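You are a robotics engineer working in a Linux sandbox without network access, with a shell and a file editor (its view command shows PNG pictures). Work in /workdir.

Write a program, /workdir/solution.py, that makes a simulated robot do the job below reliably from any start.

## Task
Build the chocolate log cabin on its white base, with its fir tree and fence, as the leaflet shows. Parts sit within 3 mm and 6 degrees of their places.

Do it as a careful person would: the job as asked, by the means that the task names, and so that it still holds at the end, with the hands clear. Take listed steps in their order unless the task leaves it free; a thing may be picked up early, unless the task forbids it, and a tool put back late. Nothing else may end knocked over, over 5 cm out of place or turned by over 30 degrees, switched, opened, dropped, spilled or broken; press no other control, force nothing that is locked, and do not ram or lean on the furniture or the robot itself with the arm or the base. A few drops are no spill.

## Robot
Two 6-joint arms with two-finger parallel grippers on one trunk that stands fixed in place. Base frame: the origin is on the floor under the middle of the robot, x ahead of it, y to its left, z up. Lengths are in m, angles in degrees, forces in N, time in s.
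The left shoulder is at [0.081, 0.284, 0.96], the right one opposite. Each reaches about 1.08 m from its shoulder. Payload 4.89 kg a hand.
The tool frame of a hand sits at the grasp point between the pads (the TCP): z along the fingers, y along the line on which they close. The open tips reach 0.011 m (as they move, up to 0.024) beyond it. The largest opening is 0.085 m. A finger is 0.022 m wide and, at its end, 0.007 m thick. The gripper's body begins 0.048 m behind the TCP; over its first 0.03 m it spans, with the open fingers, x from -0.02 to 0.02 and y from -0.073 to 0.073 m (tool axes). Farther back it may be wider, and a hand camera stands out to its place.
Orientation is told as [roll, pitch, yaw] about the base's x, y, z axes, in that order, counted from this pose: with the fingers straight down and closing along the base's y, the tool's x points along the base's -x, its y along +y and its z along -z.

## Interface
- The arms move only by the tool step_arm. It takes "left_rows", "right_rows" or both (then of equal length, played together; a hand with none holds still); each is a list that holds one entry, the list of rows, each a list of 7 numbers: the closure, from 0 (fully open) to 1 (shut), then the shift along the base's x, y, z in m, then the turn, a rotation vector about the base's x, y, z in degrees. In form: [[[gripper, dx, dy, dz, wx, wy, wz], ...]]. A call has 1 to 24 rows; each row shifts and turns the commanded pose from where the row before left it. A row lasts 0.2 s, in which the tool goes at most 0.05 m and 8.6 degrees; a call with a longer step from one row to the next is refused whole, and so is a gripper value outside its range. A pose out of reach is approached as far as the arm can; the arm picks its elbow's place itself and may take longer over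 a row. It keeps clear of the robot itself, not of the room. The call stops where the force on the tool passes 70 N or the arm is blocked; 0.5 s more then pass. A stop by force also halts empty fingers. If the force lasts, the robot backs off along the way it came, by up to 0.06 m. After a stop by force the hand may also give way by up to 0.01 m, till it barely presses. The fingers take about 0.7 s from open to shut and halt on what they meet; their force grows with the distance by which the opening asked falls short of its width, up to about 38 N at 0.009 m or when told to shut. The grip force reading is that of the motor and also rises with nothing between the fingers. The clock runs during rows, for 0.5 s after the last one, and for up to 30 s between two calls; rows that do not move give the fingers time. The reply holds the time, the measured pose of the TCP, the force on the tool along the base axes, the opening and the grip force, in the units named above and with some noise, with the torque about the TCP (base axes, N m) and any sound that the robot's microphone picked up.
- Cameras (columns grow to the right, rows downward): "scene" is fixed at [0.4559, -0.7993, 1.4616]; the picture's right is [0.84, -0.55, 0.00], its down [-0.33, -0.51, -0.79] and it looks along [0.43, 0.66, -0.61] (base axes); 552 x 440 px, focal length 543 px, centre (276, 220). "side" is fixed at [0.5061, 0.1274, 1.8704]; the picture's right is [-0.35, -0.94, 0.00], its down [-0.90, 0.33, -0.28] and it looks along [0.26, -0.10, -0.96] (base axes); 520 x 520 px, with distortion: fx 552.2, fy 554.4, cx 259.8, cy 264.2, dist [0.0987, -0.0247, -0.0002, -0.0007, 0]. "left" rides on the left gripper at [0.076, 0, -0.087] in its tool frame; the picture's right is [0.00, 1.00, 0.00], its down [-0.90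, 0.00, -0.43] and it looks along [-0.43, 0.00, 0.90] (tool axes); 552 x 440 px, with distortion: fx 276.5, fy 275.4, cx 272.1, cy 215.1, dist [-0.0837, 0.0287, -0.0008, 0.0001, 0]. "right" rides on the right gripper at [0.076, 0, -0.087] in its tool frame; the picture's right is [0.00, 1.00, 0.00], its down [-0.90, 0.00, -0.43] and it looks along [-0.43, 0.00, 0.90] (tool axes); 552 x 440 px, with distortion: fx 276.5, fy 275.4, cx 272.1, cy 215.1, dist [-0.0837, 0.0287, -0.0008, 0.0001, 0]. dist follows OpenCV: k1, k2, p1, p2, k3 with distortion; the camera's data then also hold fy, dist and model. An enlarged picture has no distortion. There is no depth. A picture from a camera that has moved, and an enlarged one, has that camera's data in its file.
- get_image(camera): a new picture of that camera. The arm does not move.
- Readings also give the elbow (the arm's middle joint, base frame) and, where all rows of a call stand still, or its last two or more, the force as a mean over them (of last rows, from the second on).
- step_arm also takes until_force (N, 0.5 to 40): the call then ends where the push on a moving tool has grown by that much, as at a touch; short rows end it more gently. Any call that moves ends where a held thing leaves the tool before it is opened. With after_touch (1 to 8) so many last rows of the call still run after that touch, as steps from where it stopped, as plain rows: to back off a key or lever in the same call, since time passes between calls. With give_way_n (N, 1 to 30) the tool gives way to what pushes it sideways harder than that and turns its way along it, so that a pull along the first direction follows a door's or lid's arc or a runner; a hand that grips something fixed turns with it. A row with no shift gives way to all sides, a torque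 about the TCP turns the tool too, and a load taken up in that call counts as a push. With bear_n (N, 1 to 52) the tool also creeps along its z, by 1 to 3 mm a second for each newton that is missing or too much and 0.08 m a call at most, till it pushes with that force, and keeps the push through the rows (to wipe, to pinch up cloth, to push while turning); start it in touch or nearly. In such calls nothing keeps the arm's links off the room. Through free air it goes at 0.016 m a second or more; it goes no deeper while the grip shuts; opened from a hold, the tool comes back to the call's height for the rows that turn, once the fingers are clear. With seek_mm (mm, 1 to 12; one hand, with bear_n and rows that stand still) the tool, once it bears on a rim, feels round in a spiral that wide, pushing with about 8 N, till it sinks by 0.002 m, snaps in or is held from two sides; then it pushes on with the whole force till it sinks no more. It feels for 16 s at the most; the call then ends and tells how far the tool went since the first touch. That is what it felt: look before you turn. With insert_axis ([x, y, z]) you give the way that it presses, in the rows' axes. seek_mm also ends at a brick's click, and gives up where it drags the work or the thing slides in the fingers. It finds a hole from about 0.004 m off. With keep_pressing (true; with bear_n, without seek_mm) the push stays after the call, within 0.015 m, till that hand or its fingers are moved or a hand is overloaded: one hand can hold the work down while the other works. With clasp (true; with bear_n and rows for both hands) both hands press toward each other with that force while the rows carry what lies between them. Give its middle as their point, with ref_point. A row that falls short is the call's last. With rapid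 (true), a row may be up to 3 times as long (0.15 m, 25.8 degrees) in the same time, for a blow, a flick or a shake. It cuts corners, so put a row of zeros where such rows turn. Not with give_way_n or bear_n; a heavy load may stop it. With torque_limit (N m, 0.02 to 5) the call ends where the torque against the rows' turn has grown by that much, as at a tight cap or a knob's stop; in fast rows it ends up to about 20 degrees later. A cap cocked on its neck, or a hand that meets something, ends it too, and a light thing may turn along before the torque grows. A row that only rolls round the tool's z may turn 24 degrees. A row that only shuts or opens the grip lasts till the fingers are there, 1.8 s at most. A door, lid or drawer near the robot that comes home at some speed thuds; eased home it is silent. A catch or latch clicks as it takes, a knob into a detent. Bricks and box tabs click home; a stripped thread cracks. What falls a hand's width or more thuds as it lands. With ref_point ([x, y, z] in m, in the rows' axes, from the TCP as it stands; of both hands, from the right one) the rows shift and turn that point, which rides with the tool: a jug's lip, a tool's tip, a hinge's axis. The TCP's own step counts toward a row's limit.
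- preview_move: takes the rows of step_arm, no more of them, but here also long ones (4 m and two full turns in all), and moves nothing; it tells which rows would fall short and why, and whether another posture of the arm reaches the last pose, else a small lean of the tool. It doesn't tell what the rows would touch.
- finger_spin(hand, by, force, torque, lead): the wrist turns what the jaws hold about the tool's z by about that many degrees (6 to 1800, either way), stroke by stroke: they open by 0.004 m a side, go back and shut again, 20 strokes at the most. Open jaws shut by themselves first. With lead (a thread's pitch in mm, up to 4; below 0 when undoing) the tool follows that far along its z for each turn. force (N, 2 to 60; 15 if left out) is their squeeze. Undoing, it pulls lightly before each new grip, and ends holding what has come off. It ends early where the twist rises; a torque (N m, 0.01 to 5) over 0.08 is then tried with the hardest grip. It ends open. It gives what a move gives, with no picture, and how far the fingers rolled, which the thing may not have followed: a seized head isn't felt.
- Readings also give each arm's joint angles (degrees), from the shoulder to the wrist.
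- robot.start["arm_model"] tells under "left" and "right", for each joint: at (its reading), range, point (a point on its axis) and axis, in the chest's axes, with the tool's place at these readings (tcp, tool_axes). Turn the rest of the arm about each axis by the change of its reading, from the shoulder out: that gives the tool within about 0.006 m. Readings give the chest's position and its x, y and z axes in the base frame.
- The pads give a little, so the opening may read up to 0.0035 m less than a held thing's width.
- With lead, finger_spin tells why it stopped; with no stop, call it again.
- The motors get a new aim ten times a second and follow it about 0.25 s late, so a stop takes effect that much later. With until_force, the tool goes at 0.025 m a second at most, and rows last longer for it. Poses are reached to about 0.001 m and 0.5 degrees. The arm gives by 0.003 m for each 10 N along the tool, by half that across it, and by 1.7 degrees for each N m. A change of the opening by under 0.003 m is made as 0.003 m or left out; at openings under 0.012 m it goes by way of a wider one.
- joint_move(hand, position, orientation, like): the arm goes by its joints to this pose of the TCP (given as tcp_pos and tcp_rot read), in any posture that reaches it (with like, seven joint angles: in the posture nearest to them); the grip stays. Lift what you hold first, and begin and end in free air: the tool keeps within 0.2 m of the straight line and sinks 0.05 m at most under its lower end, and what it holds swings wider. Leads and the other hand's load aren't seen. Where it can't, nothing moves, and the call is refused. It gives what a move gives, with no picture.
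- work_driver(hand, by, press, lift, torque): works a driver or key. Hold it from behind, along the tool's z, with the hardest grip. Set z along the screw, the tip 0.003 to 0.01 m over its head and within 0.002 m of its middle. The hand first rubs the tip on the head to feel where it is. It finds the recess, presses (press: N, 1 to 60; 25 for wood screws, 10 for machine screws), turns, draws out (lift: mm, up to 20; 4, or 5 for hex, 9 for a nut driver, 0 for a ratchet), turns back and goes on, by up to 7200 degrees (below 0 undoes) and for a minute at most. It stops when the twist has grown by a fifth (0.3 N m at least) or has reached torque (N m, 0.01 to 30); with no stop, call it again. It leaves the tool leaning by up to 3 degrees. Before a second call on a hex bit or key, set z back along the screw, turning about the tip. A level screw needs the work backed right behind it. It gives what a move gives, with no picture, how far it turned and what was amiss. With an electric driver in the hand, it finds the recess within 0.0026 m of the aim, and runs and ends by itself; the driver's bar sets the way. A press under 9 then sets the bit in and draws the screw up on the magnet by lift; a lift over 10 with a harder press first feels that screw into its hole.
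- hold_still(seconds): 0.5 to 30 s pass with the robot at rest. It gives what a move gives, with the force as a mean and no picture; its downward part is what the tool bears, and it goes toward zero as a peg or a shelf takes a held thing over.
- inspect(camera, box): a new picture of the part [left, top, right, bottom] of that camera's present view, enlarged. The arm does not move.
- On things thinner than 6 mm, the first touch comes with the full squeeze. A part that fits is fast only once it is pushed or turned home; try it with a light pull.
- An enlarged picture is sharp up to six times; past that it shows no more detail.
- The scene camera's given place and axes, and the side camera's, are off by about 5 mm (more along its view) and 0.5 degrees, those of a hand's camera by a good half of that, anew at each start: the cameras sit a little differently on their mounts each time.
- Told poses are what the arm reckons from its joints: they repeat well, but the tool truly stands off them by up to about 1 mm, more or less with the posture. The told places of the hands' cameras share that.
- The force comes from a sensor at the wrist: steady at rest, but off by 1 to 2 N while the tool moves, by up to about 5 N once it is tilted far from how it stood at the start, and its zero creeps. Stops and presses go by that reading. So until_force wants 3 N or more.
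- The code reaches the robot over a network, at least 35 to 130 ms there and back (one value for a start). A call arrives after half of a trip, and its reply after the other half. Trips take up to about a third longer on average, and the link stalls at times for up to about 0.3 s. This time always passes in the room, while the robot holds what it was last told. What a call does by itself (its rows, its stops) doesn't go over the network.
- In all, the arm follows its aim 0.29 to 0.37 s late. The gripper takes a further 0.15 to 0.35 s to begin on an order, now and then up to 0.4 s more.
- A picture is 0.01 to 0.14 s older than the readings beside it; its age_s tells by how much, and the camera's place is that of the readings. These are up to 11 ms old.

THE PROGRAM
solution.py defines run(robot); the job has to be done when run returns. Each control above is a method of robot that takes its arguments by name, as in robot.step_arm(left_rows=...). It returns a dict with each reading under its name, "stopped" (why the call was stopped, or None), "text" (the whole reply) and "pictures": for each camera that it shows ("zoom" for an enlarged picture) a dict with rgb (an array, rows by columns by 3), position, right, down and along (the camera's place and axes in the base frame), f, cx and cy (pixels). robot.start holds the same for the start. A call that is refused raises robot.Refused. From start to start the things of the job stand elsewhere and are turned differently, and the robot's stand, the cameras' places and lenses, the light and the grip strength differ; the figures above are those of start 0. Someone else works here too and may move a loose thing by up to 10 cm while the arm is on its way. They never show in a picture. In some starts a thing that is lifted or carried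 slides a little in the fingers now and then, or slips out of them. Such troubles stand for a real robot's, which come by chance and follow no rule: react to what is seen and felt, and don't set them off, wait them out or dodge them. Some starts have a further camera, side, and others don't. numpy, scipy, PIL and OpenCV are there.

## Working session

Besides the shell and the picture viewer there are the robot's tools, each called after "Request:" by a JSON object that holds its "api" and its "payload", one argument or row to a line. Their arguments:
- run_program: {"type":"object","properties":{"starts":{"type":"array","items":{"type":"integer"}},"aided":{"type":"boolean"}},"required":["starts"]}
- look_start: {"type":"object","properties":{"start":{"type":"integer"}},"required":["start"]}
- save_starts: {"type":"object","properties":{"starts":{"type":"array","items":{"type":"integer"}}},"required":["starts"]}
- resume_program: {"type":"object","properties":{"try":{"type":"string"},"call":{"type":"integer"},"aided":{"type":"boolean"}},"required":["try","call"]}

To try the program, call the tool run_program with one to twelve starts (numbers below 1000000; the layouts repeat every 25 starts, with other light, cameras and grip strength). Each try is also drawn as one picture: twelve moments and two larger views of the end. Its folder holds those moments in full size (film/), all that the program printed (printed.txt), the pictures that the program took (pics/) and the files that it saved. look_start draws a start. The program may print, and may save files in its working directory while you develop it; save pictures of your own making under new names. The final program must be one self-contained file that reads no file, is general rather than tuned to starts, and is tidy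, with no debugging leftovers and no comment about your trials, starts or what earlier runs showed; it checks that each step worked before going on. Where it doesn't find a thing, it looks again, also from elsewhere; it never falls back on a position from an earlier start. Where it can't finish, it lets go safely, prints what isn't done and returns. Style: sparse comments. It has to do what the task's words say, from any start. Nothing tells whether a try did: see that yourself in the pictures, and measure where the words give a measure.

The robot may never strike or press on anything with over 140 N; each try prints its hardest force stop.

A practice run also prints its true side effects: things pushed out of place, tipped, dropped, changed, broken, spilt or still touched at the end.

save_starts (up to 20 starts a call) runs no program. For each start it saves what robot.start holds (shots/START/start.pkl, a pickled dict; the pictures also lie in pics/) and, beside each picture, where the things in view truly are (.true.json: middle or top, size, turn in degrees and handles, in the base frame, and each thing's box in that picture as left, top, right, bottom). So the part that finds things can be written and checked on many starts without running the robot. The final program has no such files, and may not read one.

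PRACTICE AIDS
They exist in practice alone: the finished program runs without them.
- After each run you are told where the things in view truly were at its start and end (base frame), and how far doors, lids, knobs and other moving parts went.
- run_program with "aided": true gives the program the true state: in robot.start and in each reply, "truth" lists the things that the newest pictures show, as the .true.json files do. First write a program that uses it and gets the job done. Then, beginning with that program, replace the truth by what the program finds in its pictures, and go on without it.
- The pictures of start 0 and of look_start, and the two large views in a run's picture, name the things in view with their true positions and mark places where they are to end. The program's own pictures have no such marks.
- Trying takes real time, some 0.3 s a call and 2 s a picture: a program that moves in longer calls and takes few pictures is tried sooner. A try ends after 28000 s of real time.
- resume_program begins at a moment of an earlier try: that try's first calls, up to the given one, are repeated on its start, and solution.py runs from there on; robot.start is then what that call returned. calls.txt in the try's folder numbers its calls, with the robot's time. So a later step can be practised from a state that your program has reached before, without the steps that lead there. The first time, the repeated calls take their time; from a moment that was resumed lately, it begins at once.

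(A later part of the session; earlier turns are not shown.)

```bash
cd /workdir && ls && ls src dev runs && wc -l src/*.py && cat ev.sh tr.sh && cat dev/hooks.py dev/measure.py
```

```text
build.sh
dev
ev.sh
mont.py
pics
runs
sh.py
shots
solution.py
src
start0
t1.py
t10.py
t11.py
t12.py
t13.py
t14.py
t15.py
t16.py
t17.py
t18.py
t19.py
t2.py
t20.py
t21.py
t22.py
t23.py
t24.py
t25.py
t26.py
t27.py
t3.py
t4.py
t5.py
t6.py
t7.py
t8.py
t9.py
tab.py
tmp
tr.sh
dev:
ed.py
hooks.py
measure.py
mini.py
survey_test.py
trace.py
util.py

runs:
003_start0
004_start7
005_start7
006_start7
007_start0
007_start1
007_start11
007_start18
007_start2
007_start20
007_start23
007_start3
007_start4
007_start5
007_start8
007_start9
008_start4
009_start4
010_start4
011_start1
011_start2
011_start5
011_start7
012_start17
012_start18
012_start8
012_start9
013_start0
013_start1
013_start17
013_start2
013_start20
013_start23
013_start4
013_start9
014_start0
014_start1
014_start17
014_start2

src:
a_geom.py
b_parts.py
c_vision.py
d_arm.py
e_scene.py
f_plan.py
g_build.py
  188 src/a_geom.py
  167 src/b_parts.py
  276 src/c_vision.py
  254 src/d_arm.py
  276 src/e_scene.py
  319 src/f_plan.py
  393 src/g_build.py
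 1873 total
#!/bin/bash
for r in "$@"; do echo == $r; grep -E "SETBACK|SLIP|NOT ARR|STOPPED|TEXT|SEARCH|study|DRAG|gone|Error|DROP" runs/$r/trace.txt | sed -E 's/  +/ /g; s/\[ /[/g; s/ \]/]/g' | cut -c1-130 | head -${N:-14}; done
#!/bin/bash
# tr.sh RUN from to  (call numbers)
awk -v a=$2 -v b=$3 '{n=substr($1,2)+0} /^\[[0-9]+ [0-9]+s/ {on=(n>=a&&n<=b)} on' runs/$1/trace.txt | sed -E 's/  +/ /g; s/\[ /[/g; s/ \]/]/g' | cut -c1-150


import pickle, time, traceback
np.set_printoptions(precision=2,suppress=True,linewidth=200)
_LOG=[]; _PICS=[]; _ST={'n':0,'clock':0,'b':None}
def trace(*a):
    _LOG.append(f"[{_ST['n']} {_ST['clock']:.0f}s p{len(_PICS)-1}] "+' '.join(str(np.round(x,2)) if isinstance(x,(float,np.floating,np.ndarray)) else str(x) for x in a))
class _Spy:
    def __init__(s,r): s.r=r; s.start=r.start; s.Refused=r.Refused
    def __getattr__(s,name):
        def call(**k):
            _ST['n']+=1; rep=getattr(s.r,name)(**k); _ST['clock']=rep.get('clock',_ST['clock'])
            if rep.get('stopped') and not 'until_force' in k: trace('STOPPED',rep['stopped'])
            for line in rep['text'].split('\n'):
                if 'sound' in line or 'thud' in line or 'short' in line: trace('TEXT',line[:200])
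            if name=='inspect': _ST['pic']=rep['pictures']['zoom']; _ST['truth']=rep.get('truth')
            return rep
        return call
_picture=Arm.picture
def _name(k): return getattr(k,'name',None) or {BASE:'base',RACK:'rack',LEAFLET:'leaflet'}[k]
def _pic(self,points,**k):
    v=_picture(self,points,**k); S=_ST['b'].scene
    _PICS.append(dict(_ST['pic'],rgb=cv2.imencode('.jpg',v.rgb,[1,97,cv2.IMWRITE_JPEG_SAMPLING_FACTOR,0x111111])[1],n=_ST['n'],cam=self.name,tool=self.pose,opening=self.opening,mount=self.mount,truth=_ST['truth'],table=S.table,
        load=self.load and (self.load.kind.name,self.load.pose),things=[(_name(t.kind),t.pose,t in S.built.values()) for t in S.things()]))
    return v
Arm.picture=_pic
_init=Builder.__init__
def _i(self,robot): _ST['b']=self; _init(self,robot)
Builder.__init__=_i
_run=run
def run(robot):
    t=time.time()
    try: _run(_Spy(robot))
    except Exception: trace(traceback.format_exc()); print(traceback.format_exc()[-600:])
    trace('END real',round(time.time()-t),'cpu',round(time.process_time()))
    open('trace.txt','w').write('\n'.join(_LOG)+'\n'); pickle.dump(_PICS,open('pics.pkl','wb'))


_moved=Builder.load_has_moved; _measure=Builder.measure_load; _seen=set()
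def _m1(self,arm):
    r=_moved(self,arm); _ST['keep']=not r
    return r or len(self.scene.built) not in (4,5,6,7,8)
def _m2(self,arm):
    T=arm.load.pose; _measure(self,arm)
Builder.load_has_moved=_m1; Builder.measure_load=_m2
```

```bash
cd /workdir && cat src/a_geom.py src/b_parts.py
```

```text
"""Builds the chocolate log cabin with its fir tree and fence."""
import collections
import dataclasses
import functools
import itertools

import cv2
import numpy as np
from scipy import ndimage
from scipy.optimize import least_squares
from scipy.spatial import ConvexHull
from scipy.spatial.transform import Rotation

MM = 1e-3
DEG = np.pi / 180
HANDS = ("left", "right")
UP = np.array([0.0, 0.0, 1.0])
UNITS = np.repeat([MM, DEG], 3)
TABLE = 0.74


# ---------------------------------------------------------------- poses (4 x 4)

def shift(x=0.0, y=0.0, z=0.0):
    T = np.eye(4)
    T[:3, 3] = x, y, z
    return T


def turn(axis, degrees):
    i, j = {"x": (1, 2), "y": (2, 0), "z": (0, 1)}[axis]
    c, s = np.cos(degrees * DEG), np.sin(degrees * DEG)
    T = np.eye(4)
    T[i, i], T[i, j], T[j, i], T[j, j] = c, -s, s, c
    return T


def frame(R, p):
    T = np.eye(4)
    T[:3, :3], T[:3, 3] = R, p
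    return T


def inv(T):
    return frame(T[:3, :3].T, -T[:3, :3].T @ T[:3, 3])


def apply(T, points):
    return np.asarray(points) @ T[:3, :3].T + T[:3, 3]


def motion(v):
    return frame(Rotation.from_rotvec(v[3:]).as_matrix(), v[:3])


def twist(T):
    return np.r_[T[:3, 3], Rotation.from_matrix(T[:3, :3]).as_rotvec()]


def gap(A, B):
    """Distance and angle (degrees) between two poses."""
    v = twist(inv(A) @ B)
    return np.linalg.norm(v[:3]), np.linalg.norm(v[3:]) / DEG


def raised(T, height):
    return shift(z=height) @ T


def swivel(T, point, degrees):
    """The pose turned about the vertical through a point."""
    return shift(*point) @ turn("z", degrees) @ shift(*-point) @ T


def heading(v):
    return np.arctan2(v[1], v[0]) / DEG


def lean(T):
    return np.arccos(np.clip(abs(T[2, 2]), 0, 1)) / DEG


def wrap(degrees, period=360):
    return (degrees + period / 2) % period - period / 2


def unit(v):
    return v / np.maximum(np.linalg.norm(v, axis=-1, keepdims=True), 1e-12)


DOWN = turn("y", 180)


# ---------------------------------------------------------------- shapes

class Shape:
    """A union of convex solids (given in mm) with sample points along its edges."""

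    def __init__(self, solids, marks=(), step=2.5):
        self.solids = [np.array(s, float) * MM for s in solids]
        self.corners = np.vstack(self.solids)
        self.low, self.high = self.corners.min(0), self.corners.max(0)
        self.middle = (self.low + self.high) / 2
        self.radius = np.linalg.norm(self.corners - self.middle, axis=1).max()
        hulls = [ConvexHull(s) for s in self.solids]
        faces = [np.unique(h.equations.round(7), axis=0) for h in hulls]
        most = max(len(f) for f in faces)
        self.planes = np.array([np.resize(f, (most, 4)) for f in faces], np.float32)
        edges = []
        for h in hulls:
            for i, around in enumerate(h.neighbors):
                for k, j in enumerate(around):
                    if i < j and h.equations[i, :3] @ h.equations[j, :3] < 0.97:
                        edges.append(h.points[np.delete(h.simplices[i], k)])
        points, along = self.sample(edges, step * MM)
        keep = self.creased(points, along)
        self.points, self.along = points[keep], along[keep]
        if len(marks):
            points, along = self.sample(np.array(marks) * MM, step * MM)
            self.points, self.along = np.vstack([self.points, points]), np.vstack([self.along, along])
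        self.outline = np.vstack([self.corners, self.points])

    @staticmethod
    def sample(edges, step):
        points, along = [], []
        for a, b in edges:
            length = np.linalg.norm(b - a)
            if length > 2 * MM:
                n = max(1, round(length / step))
                points += [a + (b - a) * (k + 0.5) / n for k in range(n)]
                along += [(b - a) / length] * n
        return np.array(points), np.array(along)

    def creased(self, points, along):
        """False where an edge is only a seam between two solids."""
        u = unit(np.cross(along, [0.31, 0.57, 0.76]))
        v = np.cross(along, u)
        inside = np.mean([self.distance(points + 0.2 * MM * (np.cos(a) * u + np.sin(a) * v)) < 1e-6
                          for a in np.arange(0, 360, 10) * DEG], axis=0)
        return (abs(inside - 0.5) > 0.04) & (inside < 0.9)

    def distance(self, points):
        """A lower bound of the distance to the shape, negative inside."""
        d = self.planes[..., :3] @ np.asarray(points, np.float32).T + self.planes[..., 3:]
        return d.max(1).min(0)

    def nearest(self, points, limit):
        near = ((points > self.low - limit) & (points < self.high + limit)).all(1)
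        return min(limit, self.distance(points[near]).min()) if near.any() else limit

    def hides(self, eye, points, grow=-0.05 * MM):
        normals, offsets = self.planes[..., :3], self.planes[..., 3:] - np.float32(grow)
        here = normals @ points.T.astype(np.float32) + offsets
        there = normals @ eye[:, None].astype(np.float32) + offsets
        t = here / np.where(here == there, np.float32(1e-12), here - there)
        enter = np.where(here > 0, np.where(there > 0, 2, t), 0).max(1)
        leave = np.where(there > 0, t, 1).min(1)
        return (enter < leave).any(0)


def box(x, y, z):
    return list(itertools.product(x, y, z))


def span(middle, width):
    return middle - width / 2, middle + width / 2


def plate(outline, thickness):
    return [(x, y, z) for x, z in outline for y in span(0, thickness)]


def bar(section, ends):
    return [(x, y, z) for y, z in section for x in ends]


def mirrored(half):
    return list(half) + [(-a, b) for a, b in half]


def loop(points):
    return list(zip(points, points[1:] + points[:1]))


def rim(x, y, z):
    return loop([(x[0], y[0], z), (x[1], y[0], z), (x[1], y[1], z), (x[0], y[1], z)])


# ---------------------------------------------------------------- the kit (mm)

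SLAB, SILL, COURSE, SOCKET, TRUNK, RACK_TOP, RACK_FLOOR = 25.0, 29.7, 9.0, 7.0, 13.5, 18.0, 6.0
CABIN, HALF_LONG, HALF_SHORT, PEG = (-32.0, 16.0), 45.0, 32.0, 36.0
LOG_SIDE = [(8.9, 3.1), (7.6, 6.4), (3.5, 8.9)]


def at(x=0.0, y=0.0, z=0.0, yaw=0.0):
    return shift(x * MM, y * MM, z * MM) @ turn("z", yaw)


def notched(notch, section):
    end = notch + 19.3
    stretches = (-end, -notch - 10), (10 - notch, notch - 10), (notch + 10, end)
    return ([bar(section, ends) for ends in stretches]
            + [box(span(x, 20), span(0, 17.8), span(0, 9)) for x in (-notch, notch)])


def log_solids(notch):
    return notched(notch, mirrored(LOG_SIDE + [(y, -z) for y, z in LOG_SIDE]))


def gable_solids():
    beam = notched(HALF_SHORT, mirrored([(8.9, 4.5)] + [(y, -z) for y, z in LOG_SIDE]))
    return beam + [plate(mirrored([(46.1, 4.5), (46.1, 8.9), (0, 37)]), 11.85)]


def roof_solids():
    ends = span(0, 132)
    slopes = [bar([(y, 0), (y, 5.9), (0, 41.7), (0, 35.5)], ends) for y in (-57.9, 57.9)]
    ridge = bar(mirrored([(8, 36), (8, 50.7), (5.2, 53.5)]), ends)
    peg = box(span(PEG, 11), span(0, 11), (52, 62.6)) + box(span(PEG, 8.1), span(0, 8.1), [64.6])
    return slopes + [ridge, peg]


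def tenon(half, foot):
    return [(half - 1.2, foot), (half, foot + 1.2)]


def fence_solids():
    post = mirrored(tenon(4.9, 0) + [(4.9, 37.4)])
    return ([plate([(x + middle, z) for x, z in post], 7.85) for middle in (-24, 24)]
            + [box(span(0, 71.4), span(0, 5.7), z) for z in ((13.8, 20.3), (26.7, 33.3))])


def tree_solids(slot_on_top):
    tiers = [[(4.5, 0), (30, 0), (15, 22), (4.5, 22)], [(4.5, 22), (24, 22), (10, 42), (4.5, 42)],
             [(4.5, 42), (17, 42), (5.8, 62), (4.5, 59 if slot_on_top else 62)]]
    outlines = [[(side * x, z) for x, z in tier] for tier in tiers for side in (-1, 1)]
    if slot_on_top:
        outlines += [mirrored([(4.5, 0), (4.5, 31)]), mirrored(tenon(15, -TRUNK) + [(15, 0)])]
    else:
        outlines += [mirrored([(4.5, 31), (4.5, 62)]), mirrored([(5.8, 62), (0, 76)])]
    return [plate(outline, 7.85) for outline in outlines]


def sill_solids():
    return [apply(at(CABIN[0] + x, CABIN[1], SILL, 90), np.array(solid) * MM) / MM
            for x in (-HALF_LONG, HALF_LONG) for solid in log_solids(HALF_SHORT)]


def base_shape():
    solids = [box(span(0, 259.7), span(0, 179.6), (0, 8.4)), box(span(0, 232), span(0, 152), (1, SLAB))]
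    sockets = (-32, -31, 31.4), (76, 34, 31.4), (42, -52, 11.4), (90, -52, 11.4)
    return Shape(solids + sill_solids(), [e for x, y, n in sockets for e in rim(span(x, n), span(y, 9.4), SLAB)])


def trim_shape():
    """The dark pieces of the base."""
    return Shape([box(span(x, 14), span(0, 180), (0, 8.4)) for x in (-123, 123)]
                 + [box(span(0, 260), span(y, 14), (0, 8.4)) for y in (-83, 83)] + sill_solids(), step=50)


def rack_shape():
    slots = (0, 0, 33), (95, 0, 61), (10, 51.2, 33), (105, 51.2, 63)
    marks = [e for x, y, n in slots for e in rim(span(x, n), span(y, 10.2), RACK_TOP)]
    return Shape([box((-32.4, 155), (-19, 70), (0, RACK_TOP))], marks)


class Kind(Shape):
    """A kind of part. Each of the `grips` gives axes along whose y it can be pinched, and its width there;
    `entry` is the height over its seat at which it meets its neighbours; from `glide` it slides home by itself."""

    def __init__(self, name, solids, grips, entry, glide=0, turns=2, reversible=False, white_ridge=0, **options):
        super().__init__(solids, **options)
        self.name, self.grips, self.entry, self.glide = name, grips, entry * MM, glide * MM
        self.symmetries = [turn("x", over) @ turn("z", 360 * k / turns)
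                           for over in (0, 180)[:1 + reversible] for k in range(turns)]
        cloud = np.array(box(*np.linspace(self.low, self.high, 30).T))
        cloud = cloud[self.distance(cloud) < 0.01 * MM]
        self.centre = cloud.mean(0)
        dark = cloud[(self.distance(cloud) < -MM) & (abs(cloud[:, 1]) >= white_ridge * MM)]
        dark = np.random.default_rng(0).permutation(dark)[:60]
        self.dark_points = dark[np.argsort(np.linalg.norm(dark - self.centre, axis=1))]
        self.outline = np.vstack([self.outline, [solid.mean(0) for solid in self.solids]])

    def rests(self):
        """The distinct ways to lie steadily on the level z = 0, the upright one first."""
        rests = []
        for plane in sorted(ConvexHull(self.corners).equations, key=lambda plane: plane[2]):
            if any(T[2, :3] @ S[:3, :3] @ plane[:3] < -0.999 for T in rests for S in self.symmetries):
                continue
            T = frame(Rotation.align_vectors([-UP], [plane[:3]])[0].as_matrix(), -plane[3] * UP)
            corners, centre = apply(T, self.corners), apply(T, self.centre)
            foot = ConvexHull(corners[corners[:, 2] < 0.05 * MM, :2])
            if -(foot.equations @ [*centre[:2], 1]).max() > 0.1 * centre[2]:
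                rests.append(T)
        return rests

    def period(self, T):
        """The least turn about the vertical that leaves the part looking the same."""
        return 360 / sum(T[2, :3] @ S[:3, :3] @ T[2, :3] > 0.999 for S in self.symmetries)

    def doubles(self, T):
        """The poses that are hard to tell from this one at a distance."""
        if self is ROOF:
            return [T @ turn("z", 180)]
        if self is CHIMNEY:
            return [T @ turn("x", 90), T @ turn("y", 90)]
        return [T @ turn("x", roll) for roll in range(30, 180, 30) if self.grips is LOG_GRIPS]

    def miss(self, T, place):
        """Distance and angle from a place, whichever way round the part is."""
        return min((gap(T @ shift(*self.middle), place @ S @ shift(*self.middle)) for S in self.symmetries),
                   key=lambda miss: miss[1])


ACROSS, ENDWISE, UPRIGHT = np.eye(4), turn("z", 90), turn("x", 90)
Grip = collections.namedtuple("Grip", "axes width on_corners", defaults=[False])
LOG_GRIPS = [Grip(turn("x", roll), 18.8 if roll % 90 else 17.8) for roll in (0, 21.5, 58.6, 90, -58.6, -21.5)]
TREE_GRIPS = [Grip(ACROSS, 7.85), Grip(ENDWISE, 48, True)]

BASE, TRIM, RACK = base_shape(), trim_shape(), rack_shape()
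LEAFLET = Shape([plate([(0, 0), (0, 3), (154, 269), (190, 0)], 424)], step=8)
LONG_LOG = Kind("long log", log_solids(HALF_LONG), LOG_GRIPS, 9, reversible=True)
SHORT_LOG = Kind("short log", log_solids(HALF_SHORT), LOG_GRIPS, 9, reversible=True)
GABLE = Kind("gable", gable_solids(), [Grip(ACROSS, 17.8), Grip(ACROSS, 11.85), Grip(UPRIGHT, 45.9, True)], 9)
DOOR = Kind("door", [plate(mirrored(tenon(15, 0) + [(15, 43.3), (11.9, 50.8), (4.8, 54.9)]), 7.85)],
            [Grip(ENDWISE, 30), Grip(ACROSS, 7.85)], SOCKET, step=1.5)
ROOF = Kind("roof", roof_solids(), [Grip(ACROSS, 16)], 5, turns=1, white_ridge=14)
CHIMNEY = Kind("chimney", [box(span(0, 21), span(0, 21), span(0, 26))], [Grip(ACROSS, 21), Grip(ENDWISE, 21)], 11.5,
               turns=4, reversible=True, marks=[e for z in (-13, 13) for e in rim((-7, 7), (-7, 7), z)], step=1.5)
LOWER_TREE = Kind("lower tree half", tree_solids(True), TREE_GRIPS, SOCKET, step=2)
UPPER_TREE = Kind("upper tree half", tree_solids(False), TREE_GRIPS, 62, glide=16, step=2)
FENCE = Kind("fence", fence_solids(), [Grip(ACROSS, 5.7), Grip(ENDWISE, 71.4)], SOCKET, step=2)
IN_RACK = {DOOR: at(0, 0, RACK_FLOOR), FENCE: at(95, 0, RACK_FLOOR),
           LOWER_TREE: at(10, 51.2, RACK_FLOOR + TRUNK), UPPER_TREE: at(105, 51.2, RACK_FLOOR)}


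def leaflet_steps():
    """Each part in the leaflet's order, with its pose on the base."""
    steps = []
    for course, kind in enumerate([LONG_LOG, SHORT_LOG] * 2 + [LONG_LOG, GABLE], 1):
        for side in (-1, 1):
            place = at(0, side * HALF_SHORT) if kind is LONG_LOG else at(side * HALF_LONG, yaw=90)
            steps.append((kind, at(*CABIN, SILL + course * COURSE) @ place))
    roof, tree = at(*CABIN, SILL + 6 * COURSE + 0.8), at(76, 34, SLAB - SOCKET + TRUNK)
    return steps + [(DOOR, at(-32, -31, SLAB - SOCKET)), (ROOF, roof), (CHIMNEY, roof @ at(PEG, 0, 66.5)),
                    (LOWER_TREE, tree), (UPPER_TREE, tree @ turn("z", 90)), (FENCE, at(66, -52, SLAB - SOCKET))]


STEPS = leaflet_steps()
# A gable that has fallen flat is righted by way of standing on its end against the edge of the base.
PROPPED = [turn("z", yaw) @ at(out + 22, along, 51.3) @ turn("y", -90)
           for yaw, out, half in ((0, 116, 60), (180, 116, 60), (90, 76, 100), (270, 76, 100))
           for along in range(-half, half + 1, 40)]
```

```bash
cd /workdir && cat src/g_build.py
```

```text
# ---------------------------------------------------------------- the job

TILES = {"right": [(0.72, -0.58), (0.97, -0.58), (0.97, -0.3), (0.97, -0.03), (0.72, -0.03), (0.72, -0.3)],
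         "left": [(0.72, 0.5), (0.99, 0.5), (0.99, 0.24), (0.72, 0.24)]}
HOVER, DRAG = 0.06, 0.04
IN_FINGERS = 2, 0.2, 1, 0.4, 0.15, 0.3
NUDGES = (0, 0), (0, 0), (1, 1), (-1, -1), (1, -1), (-1, 1)
MOST_TRIES = 14


class GiveUp(Exception):
    pass


class Setback(Exception):
    """Things aren't as believed around the spot that this carries."""


class Builder:
    def __init__(self, robot):
        self.arms = [Arm(robot, name) for name in HANDS]
        self.scene = Scene()
        self.fallen, self.dragged = set(), set()

    # moving about

    def travel(self, arm, goal):
        parked = [gap(other.aim, other.home)[0] < 0.01 or self.go(other, other.home)
                  for other in self.arms if other is not arm]
        return all(parked) and self.go(arm, goal)

    def go(self, arm, goal):
        for _ in range(2):
            way = self.scene.route(arm, goal, 0.016, arm.sag) or self.scene.route(arm, goal, 2 * MM)
            if way and self.carry(arm, way):
                return True
            trace("  NOT ARRIVED", bool(way), twist(inv(goal) @ arm.pose) / UNITS, arm.force)
            self.lift(arm, 0.02)
        return False

    def carry(self, arm, poses, **options):
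        """Follows the poses and makes sure that what the hand held is still in it."""
        arrived = arm.follow(poses, **options)
        if arm.load and not arm.pinches(arm.load_width):
            lost, arm.load = arm.held, None
            self.fallen.add(lost.kind)
            trace("  SLIPPED", lost.middle / MM, arm.opening, arm.grip_force)
            raise Setback(lost.middle)
        return arrived

    def lift(self, arm, height):
        self.carry(arm, arm.column(arm.aim, max(height, 0))[1:], pace=0.008 if arm.load else 0.015)

    # looking

    def sweep(self):
        views = []
        for arm in self.arms:
            for x, y in TILES[arm.name]:
                slant = turn("y", -18 * (x > 0.9)) @ turn("x", -15 * arm.side * (abs(y) > 0.4))
                points = np.array(box(span(x, 0.38), span(y, 0.42), [TABLE]))
                views += [(arm, view) for view in self.look(arm, [arm.facing(shift(x, y, TABLE) @ slant, 0.42)], points)]
        return views

    def look(self, arm, poses, points):
        views = []
        for T in poses:
            if self.travel(arm, T):
                if arm.closure and not arm.load:
                    arm.open_to(FULL_OPENING)
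                views.append(arm.picture(points))
        return views

    def look_around(self, points, distance, count, arm=None):
        arm = arm or nearest_arm(self.arms, points.mean(0))
        return self.look(arm, self.scene.viewpoints(arm, points.mean(0), distance, count), points)

    def calibrate(self, arm):
        base = self.scene.base
        base_views, finger_views = self.look_around(base.bounds(0.015), 0.29, 7, arm), []
        if not self.travel(arm, arm.facing(shift(0.8, arm.shoulder[1], TABLE), 0.36)):
            return False
        for opening in 85, 42:
            arm.open_to(opening)
            view = arm.picture(Thing(pad_shape(opening), arm.pose).bounds(5 * MM))
            view.blockers = []
            finger_views.append((view, arm.pose, arm.opening))
        pose = arm.calibrate(base_views, base.pose, finger_views)
        if pose is not None:
            base.pose, self.scene.table = pose, pose[2, 3]
        return pose is not None

    def survey(self):
        scene, waiting = self.scene, self.arms[::-1]
        for _ in range(4):
            seen = self.sweep()
            views = [view for _, view in seen]
            for shape in BASE, LEAFLET:
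                scene.find_fixture(shape, views)
            while BASE in scene.fixtures and waiting and self.calibrate(waiting[0]):
                waiting.pop(0)
            if not waiting:
                for arm, view in seen:
                    view.pose = view.told @ arm.mount
                for shape in LEAFLET, RACK:
                    scene.find_fixture(shape, views)
                scene.find_parts(views)
                scene.note_ground()
                return
        raise GiveUp("the base was not found")

    def review(self, spot):
        """Looks at the surroundings of a spot, and over the whole table if a part is still missing."""
        for arm in self.arms:
            if arm.aim[2, 3] < TABLE + 0.2:
                self.lift(arm, 0.04)
        low, high = spot[:2] - 0.15, spot[:2] + 0.15
        views = self.look_around(np.array(box(*zip(low, high), [TABLE + 0.04])), 0.32, 5)
        self.scene.revise(views, (low - 0.03, high + 0.03), self.fallen)
        if self.scene.missing():
            self.search()

    def search(self):
        trace("SEARCH", [kind.name for kind in self.scene.missing()])
        self.scene.revise([view for _, view in self.sweep()], WORK_AREA, self.fallen)
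        self.fallen |= set(self.scene.missing())

    def study(self, part):
        """Settles from close by which way a part lies."""
        views = self.look_around(part.bounds(0.02), 0.27, 3)
        slack = TUMBLED if part.kind in self.fallen else LYING
        found = [self.scene.judge(views, part.kind, T, slack, 4 * MM, part)
                 for T in (part.pose, *part.kind.doubles(part.pose))]
        merit, seen = max(found, key=lambda entry: entry[0])
        trace("  study", part.kind.name, np.array([f[0] * 100 for f in found]), seen.middle / MM, seen.pose[2, :3])
        if merit < 0.45:
            self.scene.loose.remove(part)
            raise Setback(part.middle)
        part.pose, part.doubtful = seen.pose, False

    # taking and leaving

    def refit(self, arm, part, reach):
        merit, seen = self.scene.judge([arm.picture(part.bounds(0.015))], *part, reach=reach, but=part)
        trace("  refit", merit, twist(inv(part.pose) @ seen.pose) / UNITS)
        if merit > 0.38:
            part.pose = seen.pose
        return merit > 0.38

    def grip(self, move, sighted=True):
        """Shuts the fingers on the part of a move; returns its pose in the hand."""
        arm, part, grasps = move.arm, move.part, grasps_of(move.part.kind)
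        grasp, width = grasps.poses[move.grasp], grasps.widths[move.grasp]

        def tool():
            return swivel(part.pose @ grasp, apply(part.pose, grasps.spots[move.grasp]), move.skew)

        if not self.travel(arm, arm.column(tool(), HOVER)[-1]):
            raise Setback(part.middle)
        arm.open_to(pick_opening(width, move.skew))
        if sighted and not self.refit(arm, part, 6 * MM):
            raise Setback(part.middle)
        arm.follow(arm.column(tool(), HOVER)[::-1], pace=0.02, until_force=5)
        trace("  down", twist(inv(tool()) @ arm.pose) / UNITS, arm.force)
        if gap(arm.pose, tool())[0] > 3 * MM:
            raise Setback(part.middle)
        if sighted:
            self.refit(arm, part, 3 * MM)
        arm.settle(tool(), 0.6 * MM)
        arm.open_to(width - SQUEEZE)
        off = twist(inv(grasp) @ inv(part.pose) @ arm.pose) * [1, 0, 1, 0, 1, 0] * (move.skew == 0)
        trace("  shut", arm.opening - width, arm.grip_force, arm.force, off / UNITS)
        if not arm.pinches(width):
            arm.open_to(pick_opening(width, move.skew))
            raise Setback(part.middle)
        return inv(grasp @ motion(off))

    def take(self, move):
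        arm = move.arm
        arm.load = Thing(move.part.kind, self.grip(move))
        arm.load_width = arm.opening
        self.scene.loose.remove(move.part)
        self.lift(arm, 0.025)

    def load_has_moved(self, arm):
        """Whether the hand's own camera gives reason to doubt how the part sits in the fingers."""
        (kind, T), view = arm.held, arm.picture(arm.held.bounds(0.012), bare=True)
        here, below = (best_fit([view], kind, [raised(T, -down * MM) for down in slides], IN_FINGERS, 3 * MM, about=arm.pose)
                       for slides in ([0], range(6, 40, 4)))
        trace("  load", np.array([here.score, below.score]), *(twist(inv(arm.pose) @ f.pose @ inv(arm.load.pose))[:3] / MM for f in (here, below)), arm.opening, arm.grip_force)
        return (here.score < 0.22 or kind.miss(here.pose, T)[0] > 2.2 * MM
                or below.score > here.score - 0.02 and kind.miss(below.pose, T)[0] > 3 * MM)

    def measure_load(self, arm):
        """Shows the held part to the other hand's camera to find how it sits in the fingers."""
        viewer, kind = self.arms[arm is self.arms[0]], arm.load.kind
        spot = shift(0.74, -0.1 * arm.side, TABLE + 0.14)
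        if not (self.travel(arm, spot @ DOWN) and self.go(viewer, viewer.facing(spot @ turn("x", 52 * viewer.side), 0.36))):
            return
        view = viewer.picture(apply(arm.pose, box((-0.07, 0.07), [0], (-0.02, 0.1))))
        fingers = Fit([view], pad_shape(arm.opening), arm.pose, (1.5, 0.5, 1.5, 0.1, 0.1, 0.1), 4 * MM, [arm.held])
        if fingers.score > 0.25:
            view.pose = arm.pose @ inv(fingers.pose) @ view.pose
        view.blockers.append(arm.hand)
        tips = arm.pose @ at(z=17)
        guesses = [tips @ turn("y", pitch) @ at(z=down) @ inv(tips) @ arm.held.pose
                   for pitch in range(-150, 151, 15) for down in range(0, 36, 7)]
        fit = best_fit([view], kind, guesses, (6, 0.2, 6, 0.4, 10, 0.4), 7 * MM, about=tips)
        trace("  MEASURE", fingers.score, fingers.count, twist(inv(arm.pose) @ fingers.pose)[:3] / MM, fit.score, fit.count, twist(inv(tips) @ fit.pose @ inv(arm.held.pose) @ tips) / UNITS)
        if fit.score > 0.25:
            arm.load.pose = inv(arm.pose) @ fit.pose

    def lower(self, arm, goal, early):
        """Lowers the held part onto its goal; returns how far above that it came to rest."""
        tool, free = goal @ inv(arm.load.pose), arm.force[2]
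        trace("  above", twist(inv(goal) @ arm.held.pose) / UNITS, arm.force)
        self.carry(arm, [raised(tool, early or -2.5 * MM)], pace=0.003, until_force=4 + 2 * (arm.load.kind in IN_RACK))
        trace("  touch", twist(inv(goal) @ arm.held.pose) / UNITS, arm.force)
        height = arm.pose[2, 3] - tool[2, 3]
        if arm.force[2] - free > 3:
            arm.follow([raised(arm.pose, 0.8 * MM)])
        return height

    def let_go(self, arm):
        arm.open_to(arm.opening + RELEASE_GAP)
        arm.load = None
        self.lift(arm, HOVER)

    def deliver(self, move):
        """Leaves the held part at the goal of a move; False, and still holding it, if it wouldn't go there."""
        arm, scene, kind = move.arm, self.scene, move.part.kind
        step = next((s for s in scene.steps_left() if STEPS[s][0] is kind and kind.miss(move.goal, scene.place(s))[0] < MM), None)
        touched = [t for t in scene.fixtures.values() if Thing(kind, move.goal).clearance([t], 0.01) < 3 * MM]
        fixture = next(iter(touched), None) if step is None else scene.base
        local, entry = inv(fixture.pose) @ move.goal if fixture else None, TRUNK * MM if step is None else kind.entry

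        def goal():
            return fixture.pose @ local if fixture else move.goal

        def above(height):
            return arm.drawn_in(raised(goal() @ inv(arm.load.pose), entry + height))

        def approach():
            tool = raised(goal() @ inv(arm.load.pose), move.early)
            return (arm.spare_reach(tool) > 0 and scene.room(arm, tool, arm.opening + RELEASE_GAP, MM) > -MM
                    and self.travel(arm, above(0.015 + arm.sag)))

        blocked = False
        for nudge in NUDGES:
            if not (blocked or approach()):
                return False
            if blocked or fixture and self.load_has_moved(arm):
                self.measure_load(arm)
                if not approach():
                    return False
            if fixture and not scene.refit_fixture(fixture, [arm.picture(fixture.bounds(5 * MM))]):
                scene.find_fixture(fixture.kind, self.look_around(fixture.bounds(0.1), 0.42, 3, arm))
                continue
            if (arm.settle(at(*nudge) @ above(2 * MM))
                    and self.lower(arm, at(*nudge) @ goal(), move.early) < (kind.glide + 2 * MM if fixture else 6 * MM)):
                self.let_go(arm)
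                if step is None:
                    scene.loose.append(Thing(kind, goal(), lean(goal()) > 10))
                else:
                    self.check_seat(arm, step)
                return True
            self.lift(arm, above(0.02)[2, 3] - arm.aim[2, 3])
            blocked = True
        return False

    def check_seat(self, arm, step):
        scene = self.scene
        part = scene.built[step] = Thing(STEPS[step][0], scene.place(step))
        views = [arm.picture(part.bounds(0.012)), arm.picture(scene.base.bounds(5 * MM))]
        if not (scene.refit_fixture(scene.base, views) and scene.sits(views[:1], step, part)):
            raise Setback(part.middle)

    def put_aside(self, move):
        arm, poses = move.arm, grasps_of(move.part.kind).poses
        grasp = np.argmin((((arm.load.pose @ poses - np.eye(4)) * [1, 1, 1, 50]) ** 2).sum((1, 2)))
        holds = Holds(self.scene, arm, move.part, move.part.pose, False, among=[grasp])
        aside = best_detour(self.scene, *[[(0, holds, grasp)]] * 2)
        back = dataclasses.replace(move, goal=move.part.pose, early=0.0)
        if not (aside and self.deliver(aside) or self.deliver(back)):
            raise GiveUp("the %s could not be put down" % move.part.kind.name)

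    def transfer(self, move):
        trace("MOVE", move.part.kind.name, move.arm.name, move.cost, move.skew, move.early / MM, move.part.middle / MM, "to", move.goal[:3, 3] / MM, move.goal[2, :3], lean(move.goal @ grasps_of(move.part.kind).poses[move.grasp]), grasps_of(move.part.kind).widths[move.grasp])
        self.take(move)
        if not self.deliver(move):
            self.put_aside(move)
            raise Setback(move.goal[:3, 3])

    # bringing things into reach

    def slide(self, fixture, handle, ways):
        """Drags a fixture one of the ways, or first takes a part out of that way; False if neither can be done."""
        scene = self.scene
        way, blockers = next(iter(ways), (None, None))
        if way is None:
            return False
        if blockers:
            move = into_the_open(scene, self.arms, blockers[:1])
            if move:
                self.transfer(move)
            return bool(move)
        around = Scene()
        around.loose = scene.things(fixture)
        holds = [Holds(around, arm, handle, handle.pose, True) for arm in self.arms]
        move = best_move(holds, holds)
        if not move:
            return False
        self.grip(move, sighted=handle in scene.loose)
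        move.arm.follow([shift(*way) @ move.arm.aim], pace=0.004, until_force=30)
        trace("DRAGGED", way / MM, move.arm.force)
        self.dragged.add(fixture)
        move.arm.follow([move.arm.pose])
        self.let_go(move.arm)
        self.review(fixture.middle)
        return True

    def draw_base_nearer(self):
        scene, doubt = self.scene, np.array([4 * MM, 0, 0])
        if len(scene.built) > 2 or can_finish(scene, self.arms, doubt):
            return False
        sill = Thing(SHORT_LOG, scene.base.pose @ at(CABIN[0] + HALF_LONG, CABIN[1], SLAB, 90) @ SHORT_LOG.rests[0])
        ways = ways_nearer(scene, self.arms, scene.base, (0.025, 0.035, 0.045, 0.07, 0.1))
        return self.slide(scene.base, sill, (way for way in ways if can_finish(scene, self.arms, way[0] + 2 * doubt)))

    def draw_rack_nearer(self):
        rack = self.scene.fixtures.get(RACK)
        if not rack or rack in self.dragged:
            return False
        fences = [part for part in self.scene.loose if part.kind is FENCE and part.clearance([rack], MM) < 0]
        ways = sorted(ways_nearer(self.scene, self.arms, rack, (0.042, 0.032, 0.022)), key=lambda way: len(way[1]))
        return bool(fences) and self.slide(rack, fences[0], ways)

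    # the whole

    def advance(self, step, tries):
        scene, kind = self.scene, STEPS[step][0]
        if self.draw_base_nearer():
            return
        parts = [part for part in scene.loose if part.kind is kind]
        if not parts:
            if tries > 4:
                raise GiveUp("no %s was found" % kind.name)
            raise Setback(scene.base.middle)
        in_the_way = [part for part in parts if part.clearance([scene.base, *scene.built.values()], 0.01) < 3 * MM]
        for part in parts:
            if part.doubtful:
                self.study(part)
        move = (in_the_way and plan(scene, self.arms, in_the_way, scene.place(step), 11 * tries)
                or plan(scene, self.arms, parts, scene.place(step), 11 * tries))
        if move:
            self.transfer(move)
        elif not (kind in IN_RACK and self.draw_rack_nearer()):
            raise GiveUp("no arm can bring the %s to its place" % kind.name)

    def build(self):
        scene, tries = self.scene, collections.Counter()
        self.survey()
        while scene.steps_left():
            step = scene.steps_left()[0]
            tries[step] += 1
            if tries[step] > MOST_TRIES:
                raise GiveUp("the %s would not go to its place" % STEPS[step][0].name)
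            try:
                self.advance(step, tries[step])
            except Setback as setback:
                trace("SETBACK", setback.args[0] / MM)
                self.review(*setback.args)
            if not scene.steps_left():
                self.review(scene.base.middle)

    def withdraw(self):
        for arm in sorted(self.arms, key=lambda arm: arm.load is None):
            if arm.load:
                arm.follow([raised(arm.aim, self.scene.table - arm.held.bottom)], pace=0.005, until_force=4)
                self.let_go(arm)
            self.go(arm, arm.home)


def run(robot):
    builder = Builder(robot)
    try:
        builder.build()
    except (GiveUp, robot.Refused) as reason:
        left = collections.Counter(STEPS[step][0].name for step in builder.scene.steps_left())
        print("Not finished: %s. Not in place: %s." % (reason, ", ".join("%d x %s" % item[::-1] for item in left.items())))
    builder.withdraw()
```

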